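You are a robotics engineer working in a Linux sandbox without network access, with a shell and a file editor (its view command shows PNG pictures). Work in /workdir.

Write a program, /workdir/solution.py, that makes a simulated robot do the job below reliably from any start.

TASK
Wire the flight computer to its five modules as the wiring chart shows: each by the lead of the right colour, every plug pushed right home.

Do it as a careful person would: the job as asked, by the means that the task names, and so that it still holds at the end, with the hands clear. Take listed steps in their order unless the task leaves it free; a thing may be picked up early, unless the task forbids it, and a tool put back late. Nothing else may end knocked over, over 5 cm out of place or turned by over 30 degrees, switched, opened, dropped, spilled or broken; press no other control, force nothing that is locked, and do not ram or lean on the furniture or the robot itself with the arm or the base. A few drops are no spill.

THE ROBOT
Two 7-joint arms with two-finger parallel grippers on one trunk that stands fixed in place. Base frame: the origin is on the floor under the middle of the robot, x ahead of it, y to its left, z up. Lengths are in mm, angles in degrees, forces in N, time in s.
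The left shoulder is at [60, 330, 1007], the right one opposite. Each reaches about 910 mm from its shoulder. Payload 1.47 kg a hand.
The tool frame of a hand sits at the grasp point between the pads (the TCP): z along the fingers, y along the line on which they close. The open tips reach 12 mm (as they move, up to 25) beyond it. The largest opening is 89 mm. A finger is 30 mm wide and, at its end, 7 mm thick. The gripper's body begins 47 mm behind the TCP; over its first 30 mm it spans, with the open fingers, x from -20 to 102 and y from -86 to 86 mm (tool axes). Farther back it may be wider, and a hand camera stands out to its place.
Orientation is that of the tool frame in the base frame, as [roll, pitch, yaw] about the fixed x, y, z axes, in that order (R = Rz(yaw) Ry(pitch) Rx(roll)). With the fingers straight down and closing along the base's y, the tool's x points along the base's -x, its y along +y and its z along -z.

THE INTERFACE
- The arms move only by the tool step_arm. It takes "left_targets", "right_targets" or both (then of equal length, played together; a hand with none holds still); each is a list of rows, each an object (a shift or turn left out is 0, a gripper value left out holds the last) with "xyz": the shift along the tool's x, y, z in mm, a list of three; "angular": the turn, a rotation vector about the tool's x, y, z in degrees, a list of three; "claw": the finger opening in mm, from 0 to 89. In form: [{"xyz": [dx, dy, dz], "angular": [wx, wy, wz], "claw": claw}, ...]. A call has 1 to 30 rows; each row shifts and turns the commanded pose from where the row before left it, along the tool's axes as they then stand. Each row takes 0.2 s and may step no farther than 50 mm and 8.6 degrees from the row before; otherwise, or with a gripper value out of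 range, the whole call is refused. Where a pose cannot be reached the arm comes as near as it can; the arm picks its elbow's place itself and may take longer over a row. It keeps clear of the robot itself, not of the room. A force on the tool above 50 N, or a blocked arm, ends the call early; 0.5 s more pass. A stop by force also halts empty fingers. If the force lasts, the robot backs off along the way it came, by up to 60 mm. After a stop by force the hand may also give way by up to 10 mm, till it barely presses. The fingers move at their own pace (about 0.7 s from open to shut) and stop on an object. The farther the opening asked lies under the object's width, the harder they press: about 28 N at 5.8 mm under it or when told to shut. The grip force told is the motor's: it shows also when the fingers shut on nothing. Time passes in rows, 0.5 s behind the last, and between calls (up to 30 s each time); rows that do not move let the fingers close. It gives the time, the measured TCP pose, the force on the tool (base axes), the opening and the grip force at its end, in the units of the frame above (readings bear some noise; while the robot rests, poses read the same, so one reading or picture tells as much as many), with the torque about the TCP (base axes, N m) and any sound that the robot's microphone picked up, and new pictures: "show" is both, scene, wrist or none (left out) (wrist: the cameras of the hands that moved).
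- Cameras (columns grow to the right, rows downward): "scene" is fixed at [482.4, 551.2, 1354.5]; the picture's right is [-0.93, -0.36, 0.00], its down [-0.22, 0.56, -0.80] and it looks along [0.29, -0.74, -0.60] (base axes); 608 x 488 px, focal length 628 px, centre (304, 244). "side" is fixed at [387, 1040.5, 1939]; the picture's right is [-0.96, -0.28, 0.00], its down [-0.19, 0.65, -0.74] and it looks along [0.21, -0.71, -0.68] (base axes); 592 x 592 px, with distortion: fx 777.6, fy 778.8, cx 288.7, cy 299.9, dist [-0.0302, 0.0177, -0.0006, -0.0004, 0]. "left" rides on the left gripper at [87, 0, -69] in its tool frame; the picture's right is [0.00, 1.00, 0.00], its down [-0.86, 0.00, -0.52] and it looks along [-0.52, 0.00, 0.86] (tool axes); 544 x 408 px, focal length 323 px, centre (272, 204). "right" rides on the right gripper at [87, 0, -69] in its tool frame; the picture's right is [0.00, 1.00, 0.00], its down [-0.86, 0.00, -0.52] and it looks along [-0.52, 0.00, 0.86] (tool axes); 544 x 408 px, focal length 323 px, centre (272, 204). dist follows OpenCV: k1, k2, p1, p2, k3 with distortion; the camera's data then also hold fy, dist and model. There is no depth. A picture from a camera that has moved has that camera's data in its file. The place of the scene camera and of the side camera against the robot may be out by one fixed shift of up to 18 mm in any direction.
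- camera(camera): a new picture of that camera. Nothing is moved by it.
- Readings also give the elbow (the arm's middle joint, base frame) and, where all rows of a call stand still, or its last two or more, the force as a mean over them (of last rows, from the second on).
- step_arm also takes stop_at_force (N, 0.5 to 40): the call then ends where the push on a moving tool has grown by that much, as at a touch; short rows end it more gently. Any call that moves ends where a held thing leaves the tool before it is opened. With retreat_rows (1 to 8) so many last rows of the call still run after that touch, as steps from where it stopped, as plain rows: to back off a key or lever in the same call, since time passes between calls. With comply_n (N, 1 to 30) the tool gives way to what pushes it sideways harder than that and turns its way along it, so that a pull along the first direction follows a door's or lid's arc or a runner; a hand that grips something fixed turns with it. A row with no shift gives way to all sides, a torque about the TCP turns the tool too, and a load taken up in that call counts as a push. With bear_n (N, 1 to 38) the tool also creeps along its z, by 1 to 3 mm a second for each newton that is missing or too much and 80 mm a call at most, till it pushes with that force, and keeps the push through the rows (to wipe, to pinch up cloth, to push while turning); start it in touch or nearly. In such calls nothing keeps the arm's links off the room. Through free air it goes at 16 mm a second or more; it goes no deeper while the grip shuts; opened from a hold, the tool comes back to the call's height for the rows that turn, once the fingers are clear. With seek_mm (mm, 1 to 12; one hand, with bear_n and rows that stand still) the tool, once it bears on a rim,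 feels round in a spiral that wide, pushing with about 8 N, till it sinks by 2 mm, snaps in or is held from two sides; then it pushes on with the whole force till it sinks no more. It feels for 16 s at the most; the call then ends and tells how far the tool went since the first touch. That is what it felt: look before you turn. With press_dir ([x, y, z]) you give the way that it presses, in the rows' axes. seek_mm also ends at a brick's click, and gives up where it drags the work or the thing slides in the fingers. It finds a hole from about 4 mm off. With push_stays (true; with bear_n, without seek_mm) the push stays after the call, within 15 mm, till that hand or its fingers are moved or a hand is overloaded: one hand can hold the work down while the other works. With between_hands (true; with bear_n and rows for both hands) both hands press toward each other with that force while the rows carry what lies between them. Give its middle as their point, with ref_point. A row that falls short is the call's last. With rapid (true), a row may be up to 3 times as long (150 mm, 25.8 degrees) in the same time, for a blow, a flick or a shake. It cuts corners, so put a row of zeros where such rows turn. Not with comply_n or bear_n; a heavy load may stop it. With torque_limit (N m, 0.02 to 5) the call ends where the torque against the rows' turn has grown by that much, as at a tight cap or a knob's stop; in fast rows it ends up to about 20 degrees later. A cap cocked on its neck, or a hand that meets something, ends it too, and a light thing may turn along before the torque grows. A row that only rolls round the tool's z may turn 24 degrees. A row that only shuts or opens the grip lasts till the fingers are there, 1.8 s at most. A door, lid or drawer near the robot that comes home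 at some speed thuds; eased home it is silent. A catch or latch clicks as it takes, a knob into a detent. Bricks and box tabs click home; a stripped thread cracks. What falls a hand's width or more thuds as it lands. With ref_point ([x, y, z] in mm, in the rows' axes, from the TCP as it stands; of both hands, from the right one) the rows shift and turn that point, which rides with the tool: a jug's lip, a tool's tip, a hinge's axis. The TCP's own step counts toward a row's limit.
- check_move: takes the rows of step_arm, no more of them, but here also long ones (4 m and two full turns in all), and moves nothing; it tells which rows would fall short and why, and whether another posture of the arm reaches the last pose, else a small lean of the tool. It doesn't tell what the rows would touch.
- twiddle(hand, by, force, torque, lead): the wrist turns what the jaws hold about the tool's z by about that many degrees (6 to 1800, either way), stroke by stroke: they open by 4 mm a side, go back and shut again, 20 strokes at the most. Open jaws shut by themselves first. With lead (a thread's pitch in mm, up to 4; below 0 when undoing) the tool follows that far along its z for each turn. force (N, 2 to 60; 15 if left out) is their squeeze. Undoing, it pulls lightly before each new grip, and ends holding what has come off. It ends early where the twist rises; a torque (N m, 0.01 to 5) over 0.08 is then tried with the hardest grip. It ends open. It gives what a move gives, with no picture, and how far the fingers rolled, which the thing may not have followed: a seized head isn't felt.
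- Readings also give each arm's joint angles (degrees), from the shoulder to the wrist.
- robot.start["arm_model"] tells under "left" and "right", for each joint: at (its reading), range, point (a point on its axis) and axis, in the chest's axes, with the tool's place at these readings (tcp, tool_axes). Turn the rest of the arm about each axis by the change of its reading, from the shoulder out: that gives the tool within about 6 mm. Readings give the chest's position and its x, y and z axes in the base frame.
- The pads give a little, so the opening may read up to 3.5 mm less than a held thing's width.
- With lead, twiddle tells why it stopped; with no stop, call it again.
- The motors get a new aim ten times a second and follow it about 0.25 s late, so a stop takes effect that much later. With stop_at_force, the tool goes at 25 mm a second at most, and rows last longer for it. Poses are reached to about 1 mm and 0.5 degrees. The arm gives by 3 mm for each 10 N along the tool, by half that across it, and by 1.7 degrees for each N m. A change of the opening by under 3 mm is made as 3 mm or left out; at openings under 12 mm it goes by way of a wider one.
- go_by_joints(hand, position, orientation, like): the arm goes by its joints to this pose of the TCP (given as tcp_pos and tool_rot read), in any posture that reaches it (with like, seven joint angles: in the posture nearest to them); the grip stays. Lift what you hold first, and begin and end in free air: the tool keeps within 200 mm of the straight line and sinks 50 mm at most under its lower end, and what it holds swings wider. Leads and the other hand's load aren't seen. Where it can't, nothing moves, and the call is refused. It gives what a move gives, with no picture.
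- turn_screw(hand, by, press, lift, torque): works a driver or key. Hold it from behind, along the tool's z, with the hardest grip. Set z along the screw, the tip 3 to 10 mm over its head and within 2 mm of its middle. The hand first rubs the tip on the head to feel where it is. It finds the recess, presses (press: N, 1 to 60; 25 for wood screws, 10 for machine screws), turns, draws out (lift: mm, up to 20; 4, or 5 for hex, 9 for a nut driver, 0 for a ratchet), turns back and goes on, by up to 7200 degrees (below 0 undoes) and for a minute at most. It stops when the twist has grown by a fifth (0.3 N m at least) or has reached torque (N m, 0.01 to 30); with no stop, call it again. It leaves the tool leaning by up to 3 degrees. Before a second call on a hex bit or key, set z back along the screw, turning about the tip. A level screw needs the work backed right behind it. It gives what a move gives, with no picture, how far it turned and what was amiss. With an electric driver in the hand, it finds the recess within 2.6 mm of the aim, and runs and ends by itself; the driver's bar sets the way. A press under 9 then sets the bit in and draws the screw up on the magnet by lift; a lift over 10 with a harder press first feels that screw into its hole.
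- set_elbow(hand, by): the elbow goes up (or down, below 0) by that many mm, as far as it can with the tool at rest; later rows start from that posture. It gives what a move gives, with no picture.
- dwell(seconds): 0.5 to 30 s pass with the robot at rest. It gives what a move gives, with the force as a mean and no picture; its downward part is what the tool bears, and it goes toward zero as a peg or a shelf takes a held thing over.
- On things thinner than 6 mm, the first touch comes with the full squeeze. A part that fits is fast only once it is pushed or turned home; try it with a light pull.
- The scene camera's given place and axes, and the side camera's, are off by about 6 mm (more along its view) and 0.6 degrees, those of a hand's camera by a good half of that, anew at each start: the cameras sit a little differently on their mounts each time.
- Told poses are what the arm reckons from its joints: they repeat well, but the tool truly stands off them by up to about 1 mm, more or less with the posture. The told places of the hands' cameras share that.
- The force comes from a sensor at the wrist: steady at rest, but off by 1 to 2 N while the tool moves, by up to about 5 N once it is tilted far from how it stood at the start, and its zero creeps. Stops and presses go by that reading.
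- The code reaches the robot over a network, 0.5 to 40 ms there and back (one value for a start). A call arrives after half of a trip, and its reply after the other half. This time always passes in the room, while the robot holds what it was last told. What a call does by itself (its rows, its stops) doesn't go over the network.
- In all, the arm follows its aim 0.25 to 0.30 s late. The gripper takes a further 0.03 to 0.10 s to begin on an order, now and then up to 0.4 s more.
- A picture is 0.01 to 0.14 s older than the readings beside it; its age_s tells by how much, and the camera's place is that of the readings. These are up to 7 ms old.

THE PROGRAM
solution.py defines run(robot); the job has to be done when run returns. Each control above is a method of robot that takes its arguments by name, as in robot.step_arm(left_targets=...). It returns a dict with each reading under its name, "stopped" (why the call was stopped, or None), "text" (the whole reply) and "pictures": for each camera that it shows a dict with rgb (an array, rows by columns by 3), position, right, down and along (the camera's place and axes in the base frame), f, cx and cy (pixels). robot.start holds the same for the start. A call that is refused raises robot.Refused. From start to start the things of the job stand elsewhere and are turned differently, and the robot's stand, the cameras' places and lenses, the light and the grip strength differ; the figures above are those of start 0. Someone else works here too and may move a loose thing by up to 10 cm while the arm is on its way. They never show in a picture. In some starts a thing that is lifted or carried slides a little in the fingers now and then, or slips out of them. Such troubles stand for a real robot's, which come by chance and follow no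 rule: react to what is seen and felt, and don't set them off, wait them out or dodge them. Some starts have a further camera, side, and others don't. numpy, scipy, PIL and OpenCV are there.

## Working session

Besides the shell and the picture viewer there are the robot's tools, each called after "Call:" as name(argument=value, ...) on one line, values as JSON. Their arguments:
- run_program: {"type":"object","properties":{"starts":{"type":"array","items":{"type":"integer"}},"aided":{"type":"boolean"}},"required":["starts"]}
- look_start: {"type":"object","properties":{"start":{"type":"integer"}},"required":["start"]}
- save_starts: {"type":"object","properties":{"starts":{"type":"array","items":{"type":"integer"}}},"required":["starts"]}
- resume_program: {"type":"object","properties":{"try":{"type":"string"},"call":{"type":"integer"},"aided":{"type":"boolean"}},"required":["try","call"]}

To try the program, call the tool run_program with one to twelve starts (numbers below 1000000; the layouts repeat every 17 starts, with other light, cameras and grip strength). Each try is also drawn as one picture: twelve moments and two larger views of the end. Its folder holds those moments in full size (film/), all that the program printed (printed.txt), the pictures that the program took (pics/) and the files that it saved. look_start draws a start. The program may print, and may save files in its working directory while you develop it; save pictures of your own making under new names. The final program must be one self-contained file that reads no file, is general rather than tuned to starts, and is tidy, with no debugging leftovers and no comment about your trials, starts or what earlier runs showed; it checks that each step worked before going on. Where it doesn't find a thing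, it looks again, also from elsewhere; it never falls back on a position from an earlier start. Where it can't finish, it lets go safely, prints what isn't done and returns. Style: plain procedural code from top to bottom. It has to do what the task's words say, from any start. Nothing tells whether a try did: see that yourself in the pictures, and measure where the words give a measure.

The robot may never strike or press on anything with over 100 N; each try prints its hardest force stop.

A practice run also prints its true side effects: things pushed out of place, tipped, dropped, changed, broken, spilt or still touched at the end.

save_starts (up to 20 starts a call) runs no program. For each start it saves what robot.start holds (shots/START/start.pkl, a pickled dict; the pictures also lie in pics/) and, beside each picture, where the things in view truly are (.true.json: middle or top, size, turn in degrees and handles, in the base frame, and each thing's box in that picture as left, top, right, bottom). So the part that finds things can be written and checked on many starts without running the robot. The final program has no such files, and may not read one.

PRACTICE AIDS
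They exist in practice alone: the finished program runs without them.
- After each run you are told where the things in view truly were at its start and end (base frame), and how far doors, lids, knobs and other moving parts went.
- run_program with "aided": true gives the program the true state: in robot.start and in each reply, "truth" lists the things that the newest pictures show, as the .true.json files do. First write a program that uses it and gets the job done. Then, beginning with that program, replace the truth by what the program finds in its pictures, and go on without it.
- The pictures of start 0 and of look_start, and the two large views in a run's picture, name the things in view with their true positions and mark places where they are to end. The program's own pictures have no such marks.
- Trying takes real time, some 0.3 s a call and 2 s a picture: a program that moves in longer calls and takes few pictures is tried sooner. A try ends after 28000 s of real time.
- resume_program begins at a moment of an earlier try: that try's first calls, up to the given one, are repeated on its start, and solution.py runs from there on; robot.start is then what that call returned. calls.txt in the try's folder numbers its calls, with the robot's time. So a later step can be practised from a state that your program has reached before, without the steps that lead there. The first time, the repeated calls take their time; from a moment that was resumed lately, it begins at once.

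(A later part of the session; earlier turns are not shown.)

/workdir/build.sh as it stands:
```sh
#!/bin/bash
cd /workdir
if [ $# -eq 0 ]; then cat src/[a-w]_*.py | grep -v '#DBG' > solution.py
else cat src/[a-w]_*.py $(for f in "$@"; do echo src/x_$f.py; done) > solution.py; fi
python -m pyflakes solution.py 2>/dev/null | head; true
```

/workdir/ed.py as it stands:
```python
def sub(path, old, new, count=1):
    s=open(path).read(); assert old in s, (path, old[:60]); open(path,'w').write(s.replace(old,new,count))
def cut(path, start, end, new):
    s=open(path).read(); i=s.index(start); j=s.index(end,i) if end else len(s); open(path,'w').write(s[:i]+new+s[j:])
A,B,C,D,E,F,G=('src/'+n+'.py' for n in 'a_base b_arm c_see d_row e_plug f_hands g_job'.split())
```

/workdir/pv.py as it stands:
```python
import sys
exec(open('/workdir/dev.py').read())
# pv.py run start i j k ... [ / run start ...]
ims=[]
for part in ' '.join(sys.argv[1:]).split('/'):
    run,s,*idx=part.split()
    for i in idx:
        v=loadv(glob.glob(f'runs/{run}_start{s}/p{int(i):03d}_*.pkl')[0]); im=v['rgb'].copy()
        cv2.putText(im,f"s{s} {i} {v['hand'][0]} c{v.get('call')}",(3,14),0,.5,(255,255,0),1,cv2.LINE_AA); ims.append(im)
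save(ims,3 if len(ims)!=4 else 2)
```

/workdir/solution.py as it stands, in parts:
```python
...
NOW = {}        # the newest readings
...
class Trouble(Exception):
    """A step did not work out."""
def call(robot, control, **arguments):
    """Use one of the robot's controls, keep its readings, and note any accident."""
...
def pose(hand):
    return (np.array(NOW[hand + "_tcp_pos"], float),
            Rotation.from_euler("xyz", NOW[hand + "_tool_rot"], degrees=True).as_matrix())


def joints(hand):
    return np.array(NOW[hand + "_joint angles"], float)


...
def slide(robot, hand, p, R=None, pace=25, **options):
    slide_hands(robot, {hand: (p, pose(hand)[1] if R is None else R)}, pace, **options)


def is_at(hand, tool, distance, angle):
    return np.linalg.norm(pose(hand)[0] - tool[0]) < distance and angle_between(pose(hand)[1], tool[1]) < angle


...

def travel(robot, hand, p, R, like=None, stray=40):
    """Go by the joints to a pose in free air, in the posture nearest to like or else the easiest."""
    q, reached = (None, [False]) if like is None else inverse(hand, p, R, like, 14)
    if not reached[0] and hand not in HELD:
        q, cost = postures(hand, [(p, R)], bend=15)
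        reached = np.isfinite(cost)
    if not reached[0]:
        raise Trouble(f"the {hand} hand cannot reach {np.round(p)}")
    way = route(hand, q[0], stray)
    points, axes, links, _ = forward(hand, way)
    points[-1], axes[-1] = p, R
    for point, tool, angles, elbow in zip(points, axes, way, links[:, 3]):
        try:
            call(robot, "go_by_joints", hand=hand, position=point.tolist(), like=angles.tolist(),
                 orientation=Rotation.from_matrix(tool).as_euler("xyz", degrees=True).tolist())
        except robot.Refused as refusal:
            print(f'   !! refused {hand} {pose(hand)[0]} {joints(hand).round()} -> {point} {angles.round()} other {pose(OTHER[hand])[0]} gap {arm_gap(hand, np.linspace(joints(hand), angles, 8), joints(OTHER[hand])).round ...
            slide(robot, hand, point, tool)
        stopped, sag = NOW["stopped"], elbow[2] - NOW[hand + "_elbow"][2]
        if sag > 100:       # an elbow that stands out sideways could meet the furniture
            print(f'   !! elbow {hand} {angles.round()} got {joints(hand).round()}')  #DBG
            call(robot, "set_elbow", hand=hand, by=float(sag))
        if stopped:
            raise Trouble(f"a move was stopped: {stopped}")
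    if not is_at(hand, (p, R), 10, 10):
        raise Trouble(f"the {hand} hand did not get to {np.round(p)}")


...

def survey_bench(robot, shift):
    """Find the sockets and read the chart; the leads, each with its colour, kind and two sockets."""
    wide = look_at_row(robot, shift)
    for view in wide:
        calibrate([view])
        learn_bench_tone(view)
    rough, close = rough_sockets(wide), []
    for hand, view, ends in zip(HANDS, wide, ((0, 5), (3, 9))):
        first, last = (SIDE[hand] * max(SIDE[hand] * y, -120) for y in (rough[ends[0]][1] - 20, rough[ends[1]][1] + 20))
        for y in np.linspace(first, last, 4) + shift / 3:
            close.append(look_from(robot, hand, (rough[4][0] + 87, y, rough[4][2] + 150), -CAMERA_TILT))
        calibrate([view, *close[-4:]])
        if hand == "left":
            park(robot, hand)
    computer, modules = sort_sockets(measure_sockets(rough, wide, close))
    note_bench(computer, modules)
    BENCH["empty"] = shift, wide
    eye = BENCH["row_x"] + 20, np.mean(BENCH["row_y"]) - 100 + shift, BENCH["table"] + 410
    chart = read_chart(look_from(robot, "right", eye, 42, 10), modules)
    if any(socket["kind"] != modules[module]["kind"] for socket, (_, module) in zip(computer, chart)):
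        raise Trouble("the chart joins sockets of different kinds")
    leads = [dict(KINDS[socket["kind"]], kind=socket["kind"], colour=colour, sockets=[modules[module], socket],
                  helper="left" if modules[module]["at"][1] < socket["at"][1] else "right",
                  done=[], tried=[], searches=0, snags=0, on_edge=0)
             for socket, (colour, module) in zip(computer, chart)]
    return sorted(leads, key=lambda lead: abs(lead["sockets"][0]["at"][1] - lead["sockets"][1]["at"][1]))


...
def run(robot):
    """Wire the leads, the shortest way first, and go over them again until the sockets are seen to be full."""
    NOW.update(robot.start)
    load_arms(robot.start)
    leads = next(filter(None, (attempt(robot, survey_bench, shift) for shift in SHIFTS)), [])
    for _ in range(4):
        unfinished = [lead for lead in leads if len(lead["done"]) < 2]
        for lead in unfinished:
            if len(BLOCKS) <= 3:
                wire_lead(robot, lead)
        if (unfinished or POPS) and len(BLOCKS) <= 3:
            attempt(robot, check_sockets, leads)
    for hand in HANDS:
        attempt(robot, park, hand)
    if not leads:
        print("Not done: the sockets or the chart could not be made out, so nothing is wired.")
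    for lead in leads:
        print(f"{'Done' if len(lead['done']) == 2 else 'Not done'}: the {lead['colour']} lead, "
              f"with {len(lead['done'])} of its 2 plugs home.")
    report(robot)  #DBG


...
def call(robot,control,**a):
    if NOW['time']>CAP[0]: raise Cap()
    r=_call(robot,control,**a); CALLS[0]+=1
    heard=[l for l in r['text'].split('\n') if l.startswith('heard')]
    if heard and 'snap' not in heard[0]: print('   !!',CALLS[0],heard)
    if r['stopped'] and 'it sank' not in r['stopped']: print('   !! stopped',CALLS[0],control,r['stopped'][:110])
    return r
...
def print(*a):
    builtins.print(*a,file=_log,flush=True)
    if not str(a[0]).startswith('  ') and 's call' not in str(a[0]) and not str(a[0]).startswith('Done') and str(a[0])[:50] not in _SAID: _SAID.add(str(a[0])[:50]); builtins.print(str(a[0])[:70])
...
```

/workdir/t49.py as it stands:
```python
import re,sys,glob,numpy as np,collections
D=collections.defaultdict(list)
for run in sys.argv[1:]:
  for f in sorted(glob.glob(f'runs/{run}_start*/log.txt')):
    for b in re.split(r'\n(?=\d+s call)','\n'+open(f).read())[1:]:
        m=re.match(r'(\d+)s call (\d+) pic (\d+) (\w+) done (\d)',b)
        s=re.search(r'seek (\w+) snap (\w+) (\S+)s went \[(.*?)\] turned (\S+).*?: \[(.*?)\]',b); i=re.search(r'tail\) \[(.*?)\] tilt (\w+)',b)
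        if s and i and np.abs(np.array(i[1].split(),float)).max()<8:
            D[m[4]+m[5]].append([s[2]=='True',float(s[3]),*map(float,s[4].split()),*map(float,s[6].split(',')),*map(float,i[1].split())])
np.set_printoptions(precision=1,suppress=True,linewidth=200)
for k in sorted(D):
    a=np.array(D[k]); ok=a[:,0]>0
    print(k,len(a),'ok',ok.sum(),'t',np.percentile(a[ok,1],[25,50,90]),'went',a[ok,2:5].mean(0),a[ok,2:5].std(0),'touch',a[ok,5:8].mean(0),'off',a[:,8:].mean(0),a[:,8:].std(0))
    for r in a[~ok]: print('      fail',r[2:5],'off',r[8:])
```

```bash
cd /workdir; python pv.py 041 1016 82 83 32 / 041 1033 36 37 38; grep -h -B3 -A1 "elbow" runs/041*/log.txt | cut -c1-250; grep -h "refused" runs/041*/log.txt | cut -c1-330
```

```text
   in left pic 50 off(way,side,tail) [ 1.2  0.5 -1.4] tilt 73 wanted 75
   slid [ 0.9 -5.9 -3. ] area 190 err [-0.6 -0.1  2.2] tilt 73 yaw -145.0 z [936.0, 960.0]
   both #14 cost 190 left [577.4 -45.8 949.4] [ 32.  30.  -0.  81.  16.  64. -75.] other [512.8 -94.9 944.1] [ 45.  31.  -2. 148.  33. -83.  76.]
   !! elbow right [ 53.  31. -11. 149.  33. -81.  80.] got [107.  62. -66. 155.  25. -59. 128.]
   arrived True dF [ 0.2 -0.1 -0.2] grip 15.5
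--
   in left pic 87 off(way,side,tail) [ 1.6  0.2 -2.1] tilt 75 wanted 75
   slid [ 1.1 -3.6 -1.7] area 270 err [-0.1 -0.4  1.5] tilt 75 yaw 15.0 z [935.0, 960.0]
   both #6 cost 168 left [525.1  29.3 949.1] [ 30.  13.  -2. 107.  17.  56. -76.] other [465.1 -25.2 944.1] [ 55.  31.   1. 146.  41. -83.  74.]
   !! elbow right [ 65.  31.  -9. 147.  42. -80.  78.] got [129.  83. -77. 157.  14. -44. 155.]
   arrived True dF [ 0.3 -0.1  0.1] grip 15.5
--
   in left pic 101 off(way,side,tail) [ 0.2 -0.7 -1.3] tilt 73 wanted 75
   slid [-0.7 -1.7 -2.2] area 361 err [ 0.9 -0.7  2.2] tilt 73 yaw -165.0 z [934.0, 961.0]
   both #14 cost 184 left [578.7 -17.4 948.8] [ 22.  25.   5.  91.  28.  59. -88.] other [513.3 -71.  943.7] [ 48.  32.  -2. 145.  37. -81.  75.]
   !! elbow right [ 57.  32. -11. 145.  37. -79.  79.] got [111.  65. -68. 153.  27. -53. 130.]
   arrived True dF [-0.2 -0.1 -0.1] grip 16.5
   !! refused right [490.4 -42.1 978.8] [ 53.  14.   6. 142.  60. -58.  14.] -> [465.  -24.9 943.5] [ 65.  32.  -9. 147.  42. -80.  78.] other [646.8   5.  965.7] gap [ 99. 101. 104. 108. 114. 120. 127. 135.] it found no way there; nothing moved
   !! refused right [ 507.9 -189.2  996.1] [  8. -15.  11. 164.   5. -30.   1.] -> [ 471.2 -209.3  958.5] [ -9.  23.  14. 167. -20. -92.  67.] other [ 639.2 -124.7  947.3] gap [ 79.  76.  76.  80.  88.  98. 112. 129.] it found no way there; nothing moved
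   !! refused right [ 600.5 -218.6 1187.2] [ -27.  -22.   32.  123. -124.    5.  120.] -> [ 598.  -214.6 1167.9] [  -5.   -0.   -6.  109. -103.  -43.   86.] other [ 420.5  379.2 1049.6] gap [463. 469. 473. 478. 484. 491. 499. 508.] it found no way there; nothing moved
   !! refused right [ 508.2 -190.3 1011.7] [  9. -18.  10. 164.   4. -26.   1.] -> [ 472.2 -185.   958.4] [  6.  23.   6. 166. -13. -93.  72.] other [ 639.7 -125.3  963.4] gap [ 80.  73.  72.  75.  81.  92. 105. 122.] it found no way there; nothing moved
   !! refused right [ 483.4 -240.9  996.2] [-13. -23.  11. 169. -34. -32.  25.] -> [ 472.4 -259.9  958.4] [-19.  23.   9. 167. -35. -90.  67.] other [ 615.4 -174.8  948.6] gap [ 80.  76.  74.  74.  77.  83.  93. 108.] it found no way there; nothing moved
```

View /workdir/v/a.png

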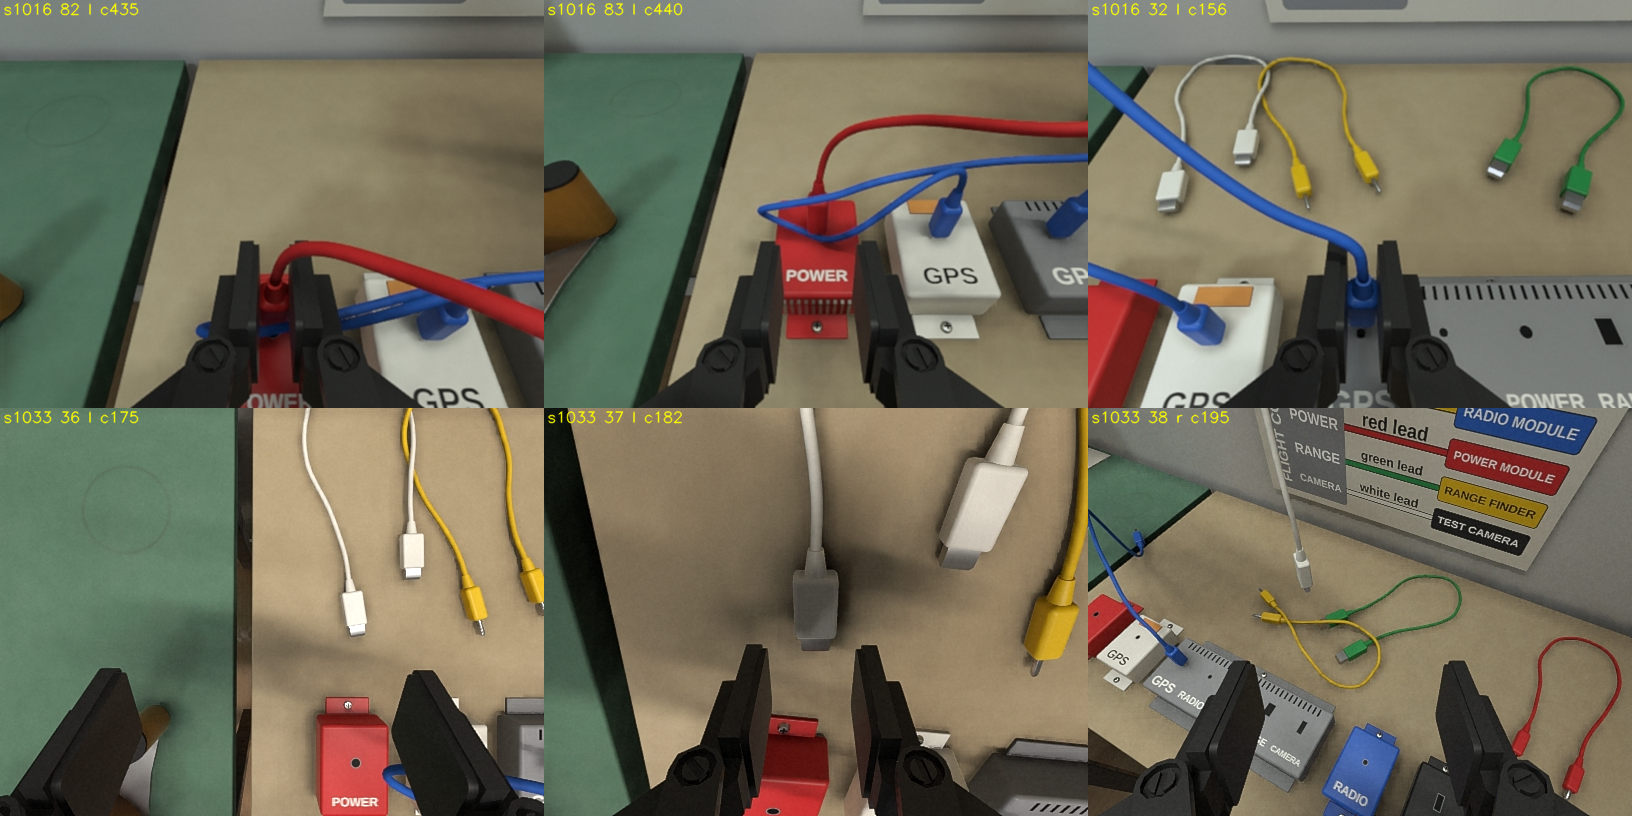

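```bash
cd /workdir; grep -A16 '^91s call' runs/041_start1034/log.txt | cut -c1-220; grep -B1 -A5 'did not snap' runs/041_start10{34,18}/log.txt >/dev/null; grep -h -B4 'did not snap' runs/041_start10{34,18}/log.txt | cut -c1-200; python t49.py 027 028 033 041
```

```text
91s call 76 pic 17 blue done 0 L None R front
   both #18 cost 69 right [ 605.4 -226.5 1227.2] [ -7.  -9.   1. 109.  69.  60. -88.] other [ 648.1 -142.6  939.6] [ 41.  42.   1. 102.  12. -34.  -8.]
   moved 0
   hangs [ 682.2 -176.6  978. ] off [ 23.4 -26.5  59. ] tail [-0.06, -0.63, 0.78] twist -7 awk 0.32 err [ 1.3 -0.7  0.9] tilt 43 yaw 86.0 z [953.0, 999.0]
   both #23 cost 284 right [ 569.4 -169.3 1167.9] [  -2.   -7.   -3.  116. -103.  -37.   87.] other [ 646.  -153.   939.6] [ 59.  48. -10.  74. -76.  54. 114.]
   !! refused right [ 600.5 -218.6 1187.2] [ -27.  -22.   32.  123. -124.    5.  120.] -> [ 598.  -214.6 1167.9] [  -5.   -0.   -6.  109. -103.  -43.   86.] other [ 420.5  379.2 1049.6] gap [463. 469. 473. 478. 484. 491.
   moved 3
Trouble: the left hand cannot reach [ 549. -245.  997.]
144s call 112 pic 22 blue done 0 L None R front
   both #23 cost 284 right [ 569.4 -169.3 1167.9] [  -2.   -7.   -3.  116. -103.  -37.   87.] other [ 646.  -153.   939.6] [ 59.  48. -10.  74. -76.  54. 114.]
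   moved 3
Trouble: the left hand cannot reach [ 549. -245.  997.]
160s call 125 pic 24 blue done 0 L None R front
   both #23 cost 284 right [ 569.4 -169.3 1167.9] [  -2.   -7.   -3.  116. -103.  -37.   87.] other [ 646.  -153.   939.6] [ 59.  48. -10.  74. -76.  54. 114.]
   moved 3
Trouble: the left hand cannot reach [ 549. -245.  997.]
177s call 138 pic 26 blue done 0 L None R front
   both #0 cost 122 right [ 647.5 -223.2  963. ] [  5.  21.   0.  93.  16.  62. -76.] other [ 609.7 -151.7  958.7] [ 46.  47.  -2. 105.  12. -56.  72.]
   in left pic 45 off(way,side,tail) [ 4.9 -0.9 -3.5] tilt 11 wanted 3
   seek left snap False 5.3s went [ -2.7  -0.3 -12.1] turned 2.8 open 12.0 F [ 0.1 -2.   0.3] ['uch: [-2.4, 0.1, -5.6]']
   !! push snap False went [ -1.    0.5 -14. ] F [-3.8 -1.6 25.6]
Trouble: the plug did not snap in
--
   both #0 cost 135 left [646.8   3.6 964.1] [ 24.  33.   3.  75.  11.  62. -54.] other [609.  -68.1 959.1] [ 11.  34.   8. 133. -18. -71.  76.]
   in right pic 71 off(way,side,tail) [ 1.2 -0.1 -1.7] tilt 4 wanted 0
   seek right snap False 17.6s went [  0.8   6.1 -10.3] turned 3.3 open 11.9 F [-6.  -0.8  8.6] ['ouch: [1.4, 6.0, -2.8]']
   !! push snap False went [ -0.3   5.2 -11.8] F [-7.9  2.7 26.2]
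Trouble: the plug did not snap in
blue0 33 ok 30 t [3.8 4.  5.3] went [ -0.4  -0.2 -21.3] [1.  0.5 2.5] touch [ -0.6  -0.1 -11.9] off [-0.9 -0.2 -1.6] [1.6 0.4 1.6]
      fail [ -1.9  -4.  -10.7] off [-4.3 -0.4 -0.4]
      fail [-10.5  -0.1 -12.4] off [-2.6  0.1  1.1]
      fail [ -2.7  -0.3 -12.1] off [ 4.9 -0.9 -3.5]
blue1 31 ok 29 t [3.8 3.9 4.6] went [ -1.   -0.2 -21.3] [0.9 0.5 2.7] touch [ -0.9   0.  -12.2] off [ 0.1 -0.1 -1.7] [0.7 0.5 1.3]
      fail [ 3.9 -0.6 -7.5] off [-0.  -1.3 -3.3]
      fail [ -3.7   0.3 -19.1] off [ 1.2 -1.3 -1.8]
green0 28 ok 28 t [3.8 3.9 6.7] went [ -0.1  -0.1 -20.7] [1.  0.3 2.2] touch [ -0.2   0.1 -11.6] off [-0.5 -0.3 -1.6] [1.1 0.8 1.4]
green1 27 ok 27 t [3.8 4.1 4.5] went [ -0.7   0.  -20.4] [0.8 0.5 2. ] touch [ -0.6  -0.  -10.9] off [ 0.  -0.2 -1.7] [0.7 0.5 1.5]
red0 30 ok 25 t [4.5 4.7 6.3] went [ -0.4   0.1 -21.2] [1.3 0.5 2.3] touch [-0.7  0.1 -8.4] off [-0.9 -0.3 -1.6] [1.2 0.5 1.5]
      fail [  1.3  -0.8 -12.5] off [ 0.5 -0.4 -2.6]
      fail [  1.    0.6 -13.8] off [-1.5 -0.4 -0.3]
      fail [  0.8  -0.5 -12.5] off [-0.4  0.  -2.6]
      fail [  0.9   0.3 -18.5] off [-0.6 -0.8 -0.6]
      fail [  1.4   0.3 -16.2] off [-1.8 -0.1 -2.3]
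red1 30 ok 25 t [4.4 4.8 6.5] went [ -1.4  -0.3 -21.5] [0.9 0.4 2. ] touch [-1.1 -0.  -8.8] off [ 0.4 -0.  -1.4] [0.7 0.5 1.3]
      fail [  2.2  -0.1 -15.1] off [ 0.4  0.1 -0.8]
      fail [ -0.2  -1.1 -12.6] off [-0.3  0.2 -3. ]
      fail [  0.3  -2.6 -12.5] off [-0.1  0.8 -3.6]
      fail [  1.    0.5 -16.3] off [-0.3  0.4 -1.9]
      fail [  0.9  -0.5 -18.2] off [ 0.3  0.8 -1.6]
white0 30 ok 30 t [5.6 6.8 9.2] went [ -1.3  -0.3 -16.6] [1.2 0.6 3. ] touch [ -1.3  -0.2 -10.1] off [ 0.2 -0.2 -2.1] [1.  0.9 1.5]
white1 27 ok 26 t [4.3 5.2 6.6] went [ -1.   -0.2 -17.2] [0.7 0.6 2.4] touch [-1.1  0.1 -8.8] off [-0.  -0.2 -1.1] [0.5 0.7 1.3]
      fail [ -0.8   0.6 -14.4] off [-0.1 -0.5 -0.8]
yellow0 33 ok 27 t [3.8 4.  4.5] went [ -0.5  -0.1 -21. ] [0.7 0.6 2.5] touch [ -0.7  -0.1 -11.7] off [-0.2 -0.3 -2.2] [1.5 0.8 1.7]
      fail [-2.5 -8.1 -4. ] off [ 1.7 -2.4 -4.1]
      fail [-2.9  3.8 -8.1] off [ 1.4 -0.  -4.1]
      fail [ -0.7   0.4 -15.6] off [-0.7  0.7 -3.7]
      fail [-0.2 -0.8 -4.2] off [ 6.8  0.3 -7.5]
      fail [ -1.3   0.  -16.9] off [-0.7  0.2 -1.4]
      fail [  0.8   6.1 -10.3] off [ 1.2 -0.1 -1.7]
yellow1 30 ok 29 t [3.9 4.  4.8] went [ -1.   -0.3 -20.8] [0.7 0.6 1.9] touch [ -0.8  -0.3 -11.6] off [ 0.3 -0.1 -2.2] [0.6 0.7 1. ]
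      fail [ -3.  -10.2  -4. ] off [ 0.  -1.4 -4.2]
```

```bash
cd /workdir; python - <<'EOF'
from ed import *
sub(G,'''    return sorted(leads, key=lambda lead: abs(lead["sockets"][0]["at"][1] - lead["sockets"][1]["at"][1]))
''','''    return sorted(leads, key=place_in_order)
''')
sub(G,'''def survey_bench(robot, shift):''','''def place_in_order(lead):
    """Short arches go first; but a cord with much slack falls in a loop over other sockets, so it goes last."""
    span = abs(lead["sockets"][0]["at"][1] - lead["sockets"][1]["at"][1])
    return span < 110, span


def survey_bench(robot, shift):''')
sub(G,'''"""Wire the leads, the shortest way first, and go over them again until the sockets are seen to be full."""''','''"""Wire the leads one by one, and go over them again until the sockets are seen to be full."""''')
s=open(B).read(); i=s.index('    for point, tool, angles, elbow in zip'); j=s.index('    if not is_at(hand, (p, R), 10, 10):')
s=s[:i]+'''    for point, tool, angles, elbow in zip(points, axes, way, links[:, 3]):
        if angles[3] > 140 and angles[5] < -70:     # by the joints, an arm so tightly folded takes another posture
            slide(robot, hand, point, tool)
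        else:
            swing_to(robot, hand, point, tool, angles, elbow)
'''+s[j:]
s=s.replace('''def travel(robot, hand, p, R, like=None, stray=40):''','''def swing_to(robot, hand, p, R, q, elbow):
    """Go by the joints to a pose near by, and see that the elbow does not stand out towards the furniture."""
    try:
        call(robot, "go_by_joints", hand=hand, position=p.tolist(), like=q.tolist(),
             orientation=Rotation.from_matrix(R).as_euler("xyz", degrees=True).tolist())
    except robot.Refused as refusal:  #DBG
        print(f'   !! refused {hand} {pose(hand)[0]} {joints(hand).round()} -> {p} {q.round()} {refusal}')  #DBG
        slide(robot, hand, p, R)  #DBG
    except robot.Refused:
        slide(robot, hand, p, R)
    stopped, sag = NOW["stopped"], elbow[2] - NOW[hand + "_elbow"][2]
    if sag > 100:
        print(f'   !! elbow {hand} {q.round()} got {joints(hand).round()}')  #DBG
        call(robot, "set_elbow", hand=hand, by=float(sag))
    if stopped:
        raise Trouble(f"a move was stopped: {stopped}")


def travel(robot, hand, p, R, like=None, stray=40):''')
open(B,'w').write(s)
EOF
./build.sh; grep -n "refusal" old/final_039.py solution.py; sed -n '/^def travel/,/^def viewpoint/p' solution.py; ./build.sh dev; python -c "import ast;ast.parse(open('/workdir/solution.py').read())"
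```

```text
old/final_039.py:312:        except robot.Refused as refusal:
def travel(robot, hand, p, R, like=None, stray=40):
    """Go by the joints to a pose in free air, in the posture nearest to like or else the easiest."""
    q, reached = (None, [False]) if like is None else inverse(hand, p, R, like, 14)
    if not reached[0] and hand not in HELD:
        q, cost = postures(hand, [(p, R)], bend=15)
        reached = np.isfinite(cost)
    if not reached[0]:
        raise Trouble(f"the {hand} hand cannot reach {np.round(p)}")
    way = route(hand, q[0], stray)
    points, axes, links, _ = forward(hand, way)
    points[-1], axes[-1] = p, R
    for point, tool, angles, elbow in zip(points, axes, way, links[:, 3]):
        if angles[3] > 140 and angles[5] < -70:     # by the joints, an arm so tightly folded takes another posture
            slide(robot, hand, point, tool)
        else:
            swing_to(robot, hand, point, tool, angles, elbow)
    if not is_at(hand, (p, R), 10, 10):
        raise Trouble(f"the {hand} hand did not get to {np.round(p)}")


def viewpoint(eye, pitch, yaw=0.0):
```

Call:
run_program(starts=[1016,1033,1003,1004,1011,1017,1019,1014], aided=true)

```text
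start 1016: the program ran to its end; ended at 900 s after 702 calls; force stops 0; side effects: none; picture: runs/042_start1016/film.png
truly, at the start (base frame, mm): white lead middle [828.0, 138.0, 743.0]; white plug middle [699.0, 141.0, 745.0], turned -81.0 degrees; white plug middle [747.0, 94.0, 746.0], turned -87.0 degrees; yellow lead middle [814.0, 50.0, 744.0]; yellow plug middle [702.0, 42.0, 746.0], turned -73.0 degrees; yellow plug middle [716.0, -9.0, 746.0], turned -69.0 degrees; green lead middle [802.0, -210.0, 743.0]; green plug middle [729.0, -123.0, 746.0], turned -126.0 degrees; green plug middle [696.0, -169.0, 746.0], turned -125.0 degrees; blue lead middle [849.0, -292.0, 748.0]; blue plug middle [785.0, -193.0, 746.0], turned -116.0 degrees; blue plug middle [759.0, -244.0, 746.0], turned -117.0 degrees; red lead middle [781.0, -425.0, 743.0]; red plug middle [679.0, -378.0, 746.0], turned -101.0 degrees; red plug middle [669.0, -433.0, 746.0], turned -101.0 degrees; red tape gun middle [464.0, 349.0, 769.0], turned 2.0 degrees
truly, at the end (base frame, mm): white lead middle [527.0, -247.0, 813.0]; white plug middle [583.0, -315.0, 783.0], turned 0.0 degrees; white plug middle [583.0, -167.0, 783.0], turned -180.0 degrees; yellow lead middle [643.0, -143.0, 849.0]; yellow plug middle [583.0, -44.0, 784.0], turned -123.0 degrees; yellow plug middle [583.0, -240.0, 781.0], turned -92.0 degrees; green lead middle [620.0, -262.0, 848.0]; green plug middle [583.0, -126.0, 781.0], turned 180.0 degrees; green plug middle [583.0, -390.0, 781.0], turned 0.0 degrees; blue lead middle [609.0, 85.0, 858.0]; blue plug middle [583.0, -3.0, 781.0], turned 0.0 degrees; blue plug middle [583.0, 70.0, 781.0], turned 91.0 degrees; red lead middle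 [536.0, 33.0, 813.0]; red plug middle [583.0, -85.0, 783.0], turned 1.0 degrees; red plug middle [583.0, 145.0, 783.0], turned -180.0 degrees; red tape gun middle [464.0, 349.0, 769.0], turned 2.0 degrees
Trouble: the plug did not snap in
Trouble: the right hand did not get to [ 744. -172.  919.]
Trouble: a move was stopped: stopped in row 3 (right hand): the arm wa

start 1033: the program ran to its end; ended at 1377 s after 1059 calls; force stops 0; side effects: none; picture: runs/042_start1033/film.png
truly, at the start (base frame, mm): white lead middle [828.0, 138.0, 743.0]; white plug middle [699.0, 141.0, 745.0], turned -81.0 degrees; white plug middle [747.0, 94.0, 746.0], turned -87.0 degrees; yellow lead middle [814.0, 50.0, 744.0]; yellow plug middle [702.0, 42.0, 746.0], turned -73.0 degrees; yellow plug middle [716.0, -9.0, 746.0], turned -69.0 degrees; green lead middle [802.0, -210.0, 743.0]; green plug middle [729.0, -123.0, 746.0], turned -126.0 degrees; green plug middle [696.0, -169.0, 746.0], turned -125.0 degrees; blue lead middle [849.0, -292.0, 748.0]; blue plug middle [785.0, -193.0, 746.0], turned -116.0 degrees; blue plug middle [759.0, -244.0, 746.0], turned -117.0 degrees; red lead middle [781.0, -425.0, 743.0]; red plug middle [679.0, -378.0, 746.0], turned -101.0 degrees; red plug middle [669.0, -433.0, 746.0], turned -101.0 degrees; red tape gun middle [464.0, 349.0, 769.0], turned 2.0 degrees
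truly, at the end (base frame, mm): white lead middle [648.0, -247.0, 818.0]; white plug middle [586.0, -166.0, 787.0], turned 179.0 degrees; white plug middle [583.0, -315.0, 784.0], turned 0.0 degrees; yellow lead middle [622.0, -160.0, 834.0]; yellow plug middle [583.0, -240.0, 781.0], turned 0.0 degrees; yellow plug middle [583.0, -44.0, 781.0], turned -91.0 degrees; green lead middle [624.0, -262.0, 838.0]; green plug middle [583.0, -126.0, 781.0], turned -180.0 degrees; green plug middle [583.0, -390.0, 781.0], turned 0.0 degrees; blue lead middle [604.0, 87.0, 860.0]; blue plug middle [583.0, -3.0, 781.0], turned 0.0 degrees; blue plug middle [583.0, 70.0, 781.0], turned 90.0 degrees; red lead middle [536.0, 33.0, 810.0]; red plug middle [583.0, -85.0, 783.0], turned 0.0 degrees; red plug middle [583.0, 145.0, 783.0], turned -180.0 degrees; red tape gun middle [464.0, 349.0, 769.0], turned 2.0 degrees
Trouble: the plug is no longer where it was
Trouble: the left hand did not get to [664.   4. 870.]
Trouble: the plug has shifted in the left hand
Trouble: the plug did not snap in

start 1003: the program ran to its end; ended at 914 s after 684 calls; force stops 0; side effects: none; picture: runs/042_start1003/film.png
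truly, at the start (base frame, mm): white lead middle [793.0, 135.0, 744.0]; white plug middle [681.0, 156.0, 745.0], turned -87.0 degrees; white plug middle [690.0, 100.0, 745.0], turned -86.0 degrees; yellow lead middle [818.0, 47.0, 744.0]; yellow plug middle [708.0, 41.0, 746.0], turned -71.0 degrees; yellow plug middle [719.0, -15.0, 746.0], turned -72.0 degrees; green lead middle [805.0, -101.0, 743.0]; green plug middle [695.0, -71.0, 746.0], turned -91.0 degrees; green plug middle [694.0, -127.0, 746.0], turned -91.0 degrees; blue lead middle [845.0, -226.0, 743.0]; blue plug middle [742.0, -180.0, 746.0], turned -87.0 degrees; blue plug middle [745.0, -236.0, 746.0], turned -87.0 degrees; red lead middle [841.0, -380.0, 743.0]; red plug middle [758.0, -355.0, 746.0], turned -117.0 degrees; red plug middle [732.0, -405.0, 746.0], turned -117.0 degrees; red tape gun middle [464.0, 349.0, 769.0], turned 2.0 degrees
truly, at the end (base frame, mm): white lead middle [527.0, -248.0, 812.0]; white plug middle [583.0, -315.0, 783.0], turned -1.0 degrees; white plug middle [583.0, -167.0, 783.0], turned 179.0 degrees; yellow lead middle [544.0, -148.0, 808.0]; yellow plug middle [583.0, -44.0, 781.0], turned 0.0 degrees; yellow plug middle [583.0, -240.0, 781.0], turned -180.0 degrees; green lead middle [625.0, -261.0, 823.0]; green plug middle [583.0, -126.0, 782.0], turned 180.0 degrees; green plug middle [583.0, -390.0, 782.0], turned 0.0 degrees; blue lead middle [639.0, 32.0, 800.0]; blue plug middle [583.0, 70.0, 781.0], turned 91.0 degrees; blue plug middle [583.0, -3.0, 781.0], turned 0.0 degrees; red lead middle [554.0, 24.0, 794.0]; red plug middle [582.0, -85.0, 783.0], turned -1.0 degrees; red plug middle [583.0, 145.0, 783.0], turned -89.0 degrees; red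 tape gun middle [464.0, 349.0, 769.0], turned 2.0 degrees
Trouble: the plug did not snap in

start 1004: the program ran to its end; ended at 713 s after 574 calls; force stops 0; side effects: none; picture: runs/042_start1004/film.png
truly, at the start (base frame, mm): white lead middle [826.0, 221.0, 743.0]; white plug middle [722.0, 262.0, 745.0], turned -97.0 degrees; white plug middle [715.0, 207.0, 745.0], turned -97.0 degrees; yellow lead middle [801.0, 114.0, 743.0]; yellow plug middle [687.0, 126.0, 746.0], turned -82.0 degrees; yellow plug middle [695.0, 70.0, 746.0], turned -82.0 degrees; green lead middle [788.0, 9.0, 743.0]; green plug middle [679.0, -22.0, 746.0], turned -60.0 degrees; green plug middle [707.0, -70.0, 746.0], turned -60.0 degrees; blue lead middle [790.0, -155.0, 743.0]; blue plug middle [689.0, -129.0, 746.0], turned -107.0 degrees; blue plug middle [673.0, -182.0, 746.0], turned -107.0 degrees; red lead middle [842.0, -245.0, 743.0]; red plug middle [740.0, -195.0, 746.0], turned -84.0 degrees; red plug middle [746.0, -250.0, 746.0], turned -85.0 degrees; red tape gun middle [464.0, 449.0, 769.0], turned 2.0 degrees
truly, at the end (base frame, mm): white lead middle [527.0, -147.0, 809.0]; white plug middle [583.0, -215.0, 784.0], turned -2.0 degrees; white plug middle [583.0, -67.0, 783.0], turned 178.0 degrees; yellow lead middle [551.0, -45.0, 800.0]; yellow plug middle [583.0, -140.0, 781.0], turned 0.0 degrees; yellow plug middle [583.0, 56.0, 781.0], turned 180.0 degrees; green lead middle [625.0, -161.0, 821.0]; green plug middle [583.0, -26.0, 781.0], turned 180.0 degrees; green plug middle [583.0, -290.0, 781.0], turned 0.0 degrees; blue lead middle [534.0, 155.0, 828.0]; blue plug middle [583.0, 97.0, 781.0], turned 0.0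 degrees; blue plug middle [583.0, 170.0, 781.0], turned -180.0 degrees; red lead middle [615.0, 123.0, 796.0]; red plug middle [583.0, 245.0, 783.0], turned 90.0 degrees; red plug middle [583.0, 15.0, 783.0], turned 0.0 degrees; red tape gun middle [464.0, 449.0, 769.0], turned 2.0 degrees

start 1011: the program ran to its end; ended at 999 s after 789 calls; force stops 0; side effects: none; picture: runs/042_start1011/film.png
truly, at the start (base frame, mm): white lead middle [786.0, 169.0, 743.0]; white plug middle [677.0, 145.0, 745.0], turned -63.0 degrees; white plug middle [703.0, 95.0, 745.0], turned -63.0 degrees; yellow lead middle [796.0, 38.0, 743.0]; yellow plug middle [687.0, 4.0, 746.0], turned -58.0 degrees; yellow plug middle [717.0, -43.0, 746.0], turned -59.0 degrees; green lead middle [823.0, -174.0, 744.0]; green plug middle [734.0, -106.0, 746.0], turned -115.0 degrees; green plug middle [709.0, -156.0, 747.0], turned -116.0 degrees; blue lead middle [828.0, -204.0, 744.0]; blue plug middle [697.0, -200.0, 746.0], turned -84.0 degrees; blue plug middle [749.0, -271.0, 746.0], turned -73.0 degrees; red lead middle [869.0, -351.0, 742.0]; red plug middle [787.0, -320.0, 746.0], turned -75.0 degrees; red plug middle [801.0, -374.0, 746.0], turned -75.0 degrees; red tape gun middle [464.0, 349.0, 769.0], turned 2.0 degrees
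truly, at the end (base frame, mm): white lead middle [641.0, -248.0, 807.0]; white plug middle [583.0, -167.0, 783.0], turned 180.0 degrees; white plug middle [583.0, -315.0, 783.0], turned -1.0 degrees; yellow lead middle [632.0, -150.0, 806.0]; yellow plug middle [583.0, -44.0, 781.0], turned -180.0 degrees; yellow plug middle [583.0, -240.0, 781.0], turned 0.0 degrees; green lead middle [625.0, -262.0, 825.0]; green plug middle [583.0, -126.0, 781.0], turned 180.0 degrees; green plug middle [583.0, -390.0, 781.0], turned 0.0 degrees; blue lead middle [528.0, 59.0, 813.0]; blue plug middle [583.0, 70.0, 781.0], turned 0.0 degrees; blue plug middle [583.0, -3.0, 781.0], turned -179.0 degrees; red lead middle [622.0, 18.0, 803.0]; red plug middle [583.0, 145.0, 783.0], turned 90.0 degrees; red plug middle [583.0, -85.0, 783.0], turned 0.0 degrees; red tape gun middle [464.0, 349.0, 769.0], turned 2.0 degrees
Trouble: the right hand missed the lead
Trouble: there is no room for the fingers
Trouble: the plug is no longer where it was

start 1017: the program ran to its end; ended at 888 s after 683 calls; force stops 0; side effects: none; picture: runs/042_start1017/film.png
truly, at the start (base frame, mm): white lead middle [816.0, 117.0, 743.0]; white plug middle [705.0, 104.0, 745.0], turned -69.0 degrees; white plug middle [725.0, 51.0, 745.0], turned -69.0 degrees; yellow lead middle [809.0, -88.0, 743.0]; yellow plug middle [721.0, -16.0, 746.0], turned -115.0 degrees; yellow plug middle [697.0, -66.0, 746.0], turned -115.0 degrees; green lead middle [804.0, -229.0, 744.0]; green plug middle [720.0, -154.0, 746.0], turned -120.0 degrees; green plug middle [692.0, -202.0, 746.0], turned -120.0 degrees; blue lead middle [844.0, -285.0, 743.0]; blue plug middle [776.0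, -228.0, 746.0], turned -87.0 degrees; blue plug middle [779.0, -284.0, 746.0], turned -88.0 degrees; red lead middle [805.0, -378.0, 743.0]; red plug middle [693.0, -386.0, 746.0], turned -72.0 degrees; red plug middle [711.0, -439.0, 746.0], turned -72.0 degrees; brown carton back wall middle [415.0, 585.0, 751.0], turned to 178.0 degrees (shut 90.0, open 0.0)
truly, at the end (base frame, mm): white lead middle [643.0, -298.0, 823.0]; white plug middle [583.0, -217.0, 783.0], turned 179.0 degrees; white plug middle [583.0, -365.0, 784.0], turned -1.0 degrees; yellow lead middle [639.0, -197.0, 820.0]; yellow plug middle [583.0, -94.0, 781.0], turned 179.0 degrees; yellow plug middle [583.0, -290.0, 781.0], turned 0.0 degrees; green lead middle [625.0, -311.0, 834.0]; green plug middle [583.0, -176.0, 781.0], turned 180.0 degrees; green plug middle [583.0, -440.0, 782.0], turned 0.0 degrees; blue lead middle [606.0, 9.0, 851.0]; blue plug middle [583.0, -53.0, 781.0], turned 0.0 degrees; blue plug middle [583.0, 20.0, 781.0], turned 90.0 degrees; red lead middle [536.0, -17.0, 808.0]; red plug middle [583.0, -135.0, 783.0], turned 1.0 degrees; red plug middle [583.0, 95.0, 783.0], turned 178.0 degrees; yellow camera box middle [385.0, 415.0, 758.0], turned -88.0 degrees
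truly, parts that move: brown carton back wall turns from 90 (shut) to 0 (open) degrees: 178 at the start, 178 to 178 on the way, 178 at the end
Trouble: a move was stopped: stopped in row 6 (left hand): the held th
The white lead has slipped out of the left hand.
Trouble: the plug did not snap in

start 1019: the program ran to its end; ended at 872 s after 701 calls; force stops 0; side effects: none; picture: runs/042_start1019/film.png
truly, at the start (base frame, mm): white lead middle [790.0, 35.0, 743.0]; white plug middle [681.0, 61.0, 745.0], turned -89.0 degrees; white plug middle [682.0, 5.0, 745.0], turned -89.0 degrees; yellow lead middle [807.0, -58.0, 743.0]; yellow plug middle [694.0, -45.0, 746.0], turned -82.0 degrees; yellow plug middle [701.0, -100.0, 746.0], turned -82.0 degrees; green lead middle [788.0, -221.0, 743.0]; green plug middle [687.0, -169.0, 746.0], turned -103.0 degrees; green plug middle [675.0, -224.0, 746.0], turned -103.0 degrees; blue lead middle [842.0, -263.0, 744.0]; blue plug middle [733.0, -274.0, 746.0], turned -69.0 degrees; blue plug middle [753.0, -327.0, 746.0], turned -69.0 degrees; red lead middle [834.0, -407.0, 743.0]; red plug middle [722.0, -394.0, 746.0], turned -69.0 degrees; red plug middle [742.0, -447.0, 746.0], turned -69.0 degrees; red tape gun middle [464.0, 299.0, 769.0], turned 2.0 degrees
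truly, at the end (base frame, mm): white lead middle [527.0, -297.0, 817.0]; white plug middle [583.0, -365.0, 783.0], turned 1.0 degrees; white plug middle [583.0, -217.0, 783.0], turned 179.0 degrees; yellow lead middle [639.0, -198.0, 819.0]; yellow plug middle [583.0, -94.0, 781.0], turned 179.0 degrees; yellow plug middle [583.0, -290.0, 781.0], turned -1.0 degrees; green lead middle [624.0, -311.0, 833.0]; green plug middle [583.0, -176.0, 781.0], turned -180.0 degrees; green plug middle [583.0, -440.0, 781.0], turned 0.0 degrees; blue lead middle [648.0, 2.0, 830.0]; blue plug middle [583.0, 20.0, 781.0], turned 180.0 degrees; blue plug middle [583.0, -53.0, 781.0], turned 0.0 degrees; red lead middle [541.0, 1.0, 827.0]; red plug middle [583.0, -135.0, 783.0], turned 1.0 degrees; red plug middle [583.0, 95.0, 783.0], turned 90.0 degrees; yellow camera box middle [385.0, 415.0, 758.0], turned -88.0 degrees
Trouble: the plug did not snap in

start 1014: the program ran to its end; ended at 910 s after 719 calls; force stops 0; side effects: none; picture: runs/042_start1014/film.png
truly, at the start (base frame, mm): white lead middle [801.0, 108.0, 743.0]; white plug middle [714.0, 178.0, 745.0], turned -114.0 degrees; white plug middle [691.0, 127.0, 745.0], turned -114.0 degrees; yellow lead middle [798.0, -20.0, 743.0]; yellow plug middle [699.0, 35.0, 746.0], turned -103.0 degrees; yellow plug middle [683.0, -19.0, 746.0], turned -105.0 degrees; green lead middle [807.0, -49.0, 745.0]; green plug middle [694.0, -92.0, 747.0], turned -60.0 degrees; green plug middle [736.0, -128.0, 746.0], turned -56.0 degrees; blue lead middle [846.0, -235.0, 743.0]; blue plug middle [736.0, -219.0, 746.0], turned -70.0 degrees; blue plug middle [755.0, -272.0, 746.0], turned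 -70.0 degrees; red lead middle [802.0, -398.0, 743.0]; red plug middle [705.0, -341.0, 746.0], turned -106.0 degrees; red plug middle [690.0, -395.0, 746.0], turned -106.0 degrees; red tape gun middle [464.0, 349.0, 769.0], turned 2.0 degrees
truly, at the end (base frame, mm): white lead middle [530.0, -247.0, 814.0]; white plug middle [583.0, -315.0, 783.0], turned 0.0 degrees; white plug middle [583.0, -167.0, 783.0], turned 179.0 degrees; yellow lead middle [639.0, -147.0, 811.0]; yellow plug middle [583.0, -44.0, 781.0], turned 180.0 degrees; yellow plug middle [583.0, -240.0, 781.0], turned -1.0 degrees; green lead middle [626.0, -262.0, 828.0]; green plug middle [583.0, -126.0, 781.0], turned 180.0 degrees; green plug middle [583.0, -390.0, 782.0], turned 0.0 degrees; blue lead middle [642.0, 22.0, 825.0]; blue plug middle [583.0, 70.0, 781.0], turned 91.0 degrees; blue plug middle [583.0, -3.0, 781.0], turned 0.0 degrees; red lead middle [630.0, 35.0, 819.0]; red plug middle [583.0, 145.0, 783.0], turned 180.0 degrees; red plug middle [583.0, -85.0, 783.0], turned 0.0 degrees; red tape gun middle [464.0, 349.0, 769.0], turned 2.0 degrees
Trouble: the plug did not snap in
Trouble: the cord is in the way of the left hand
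```

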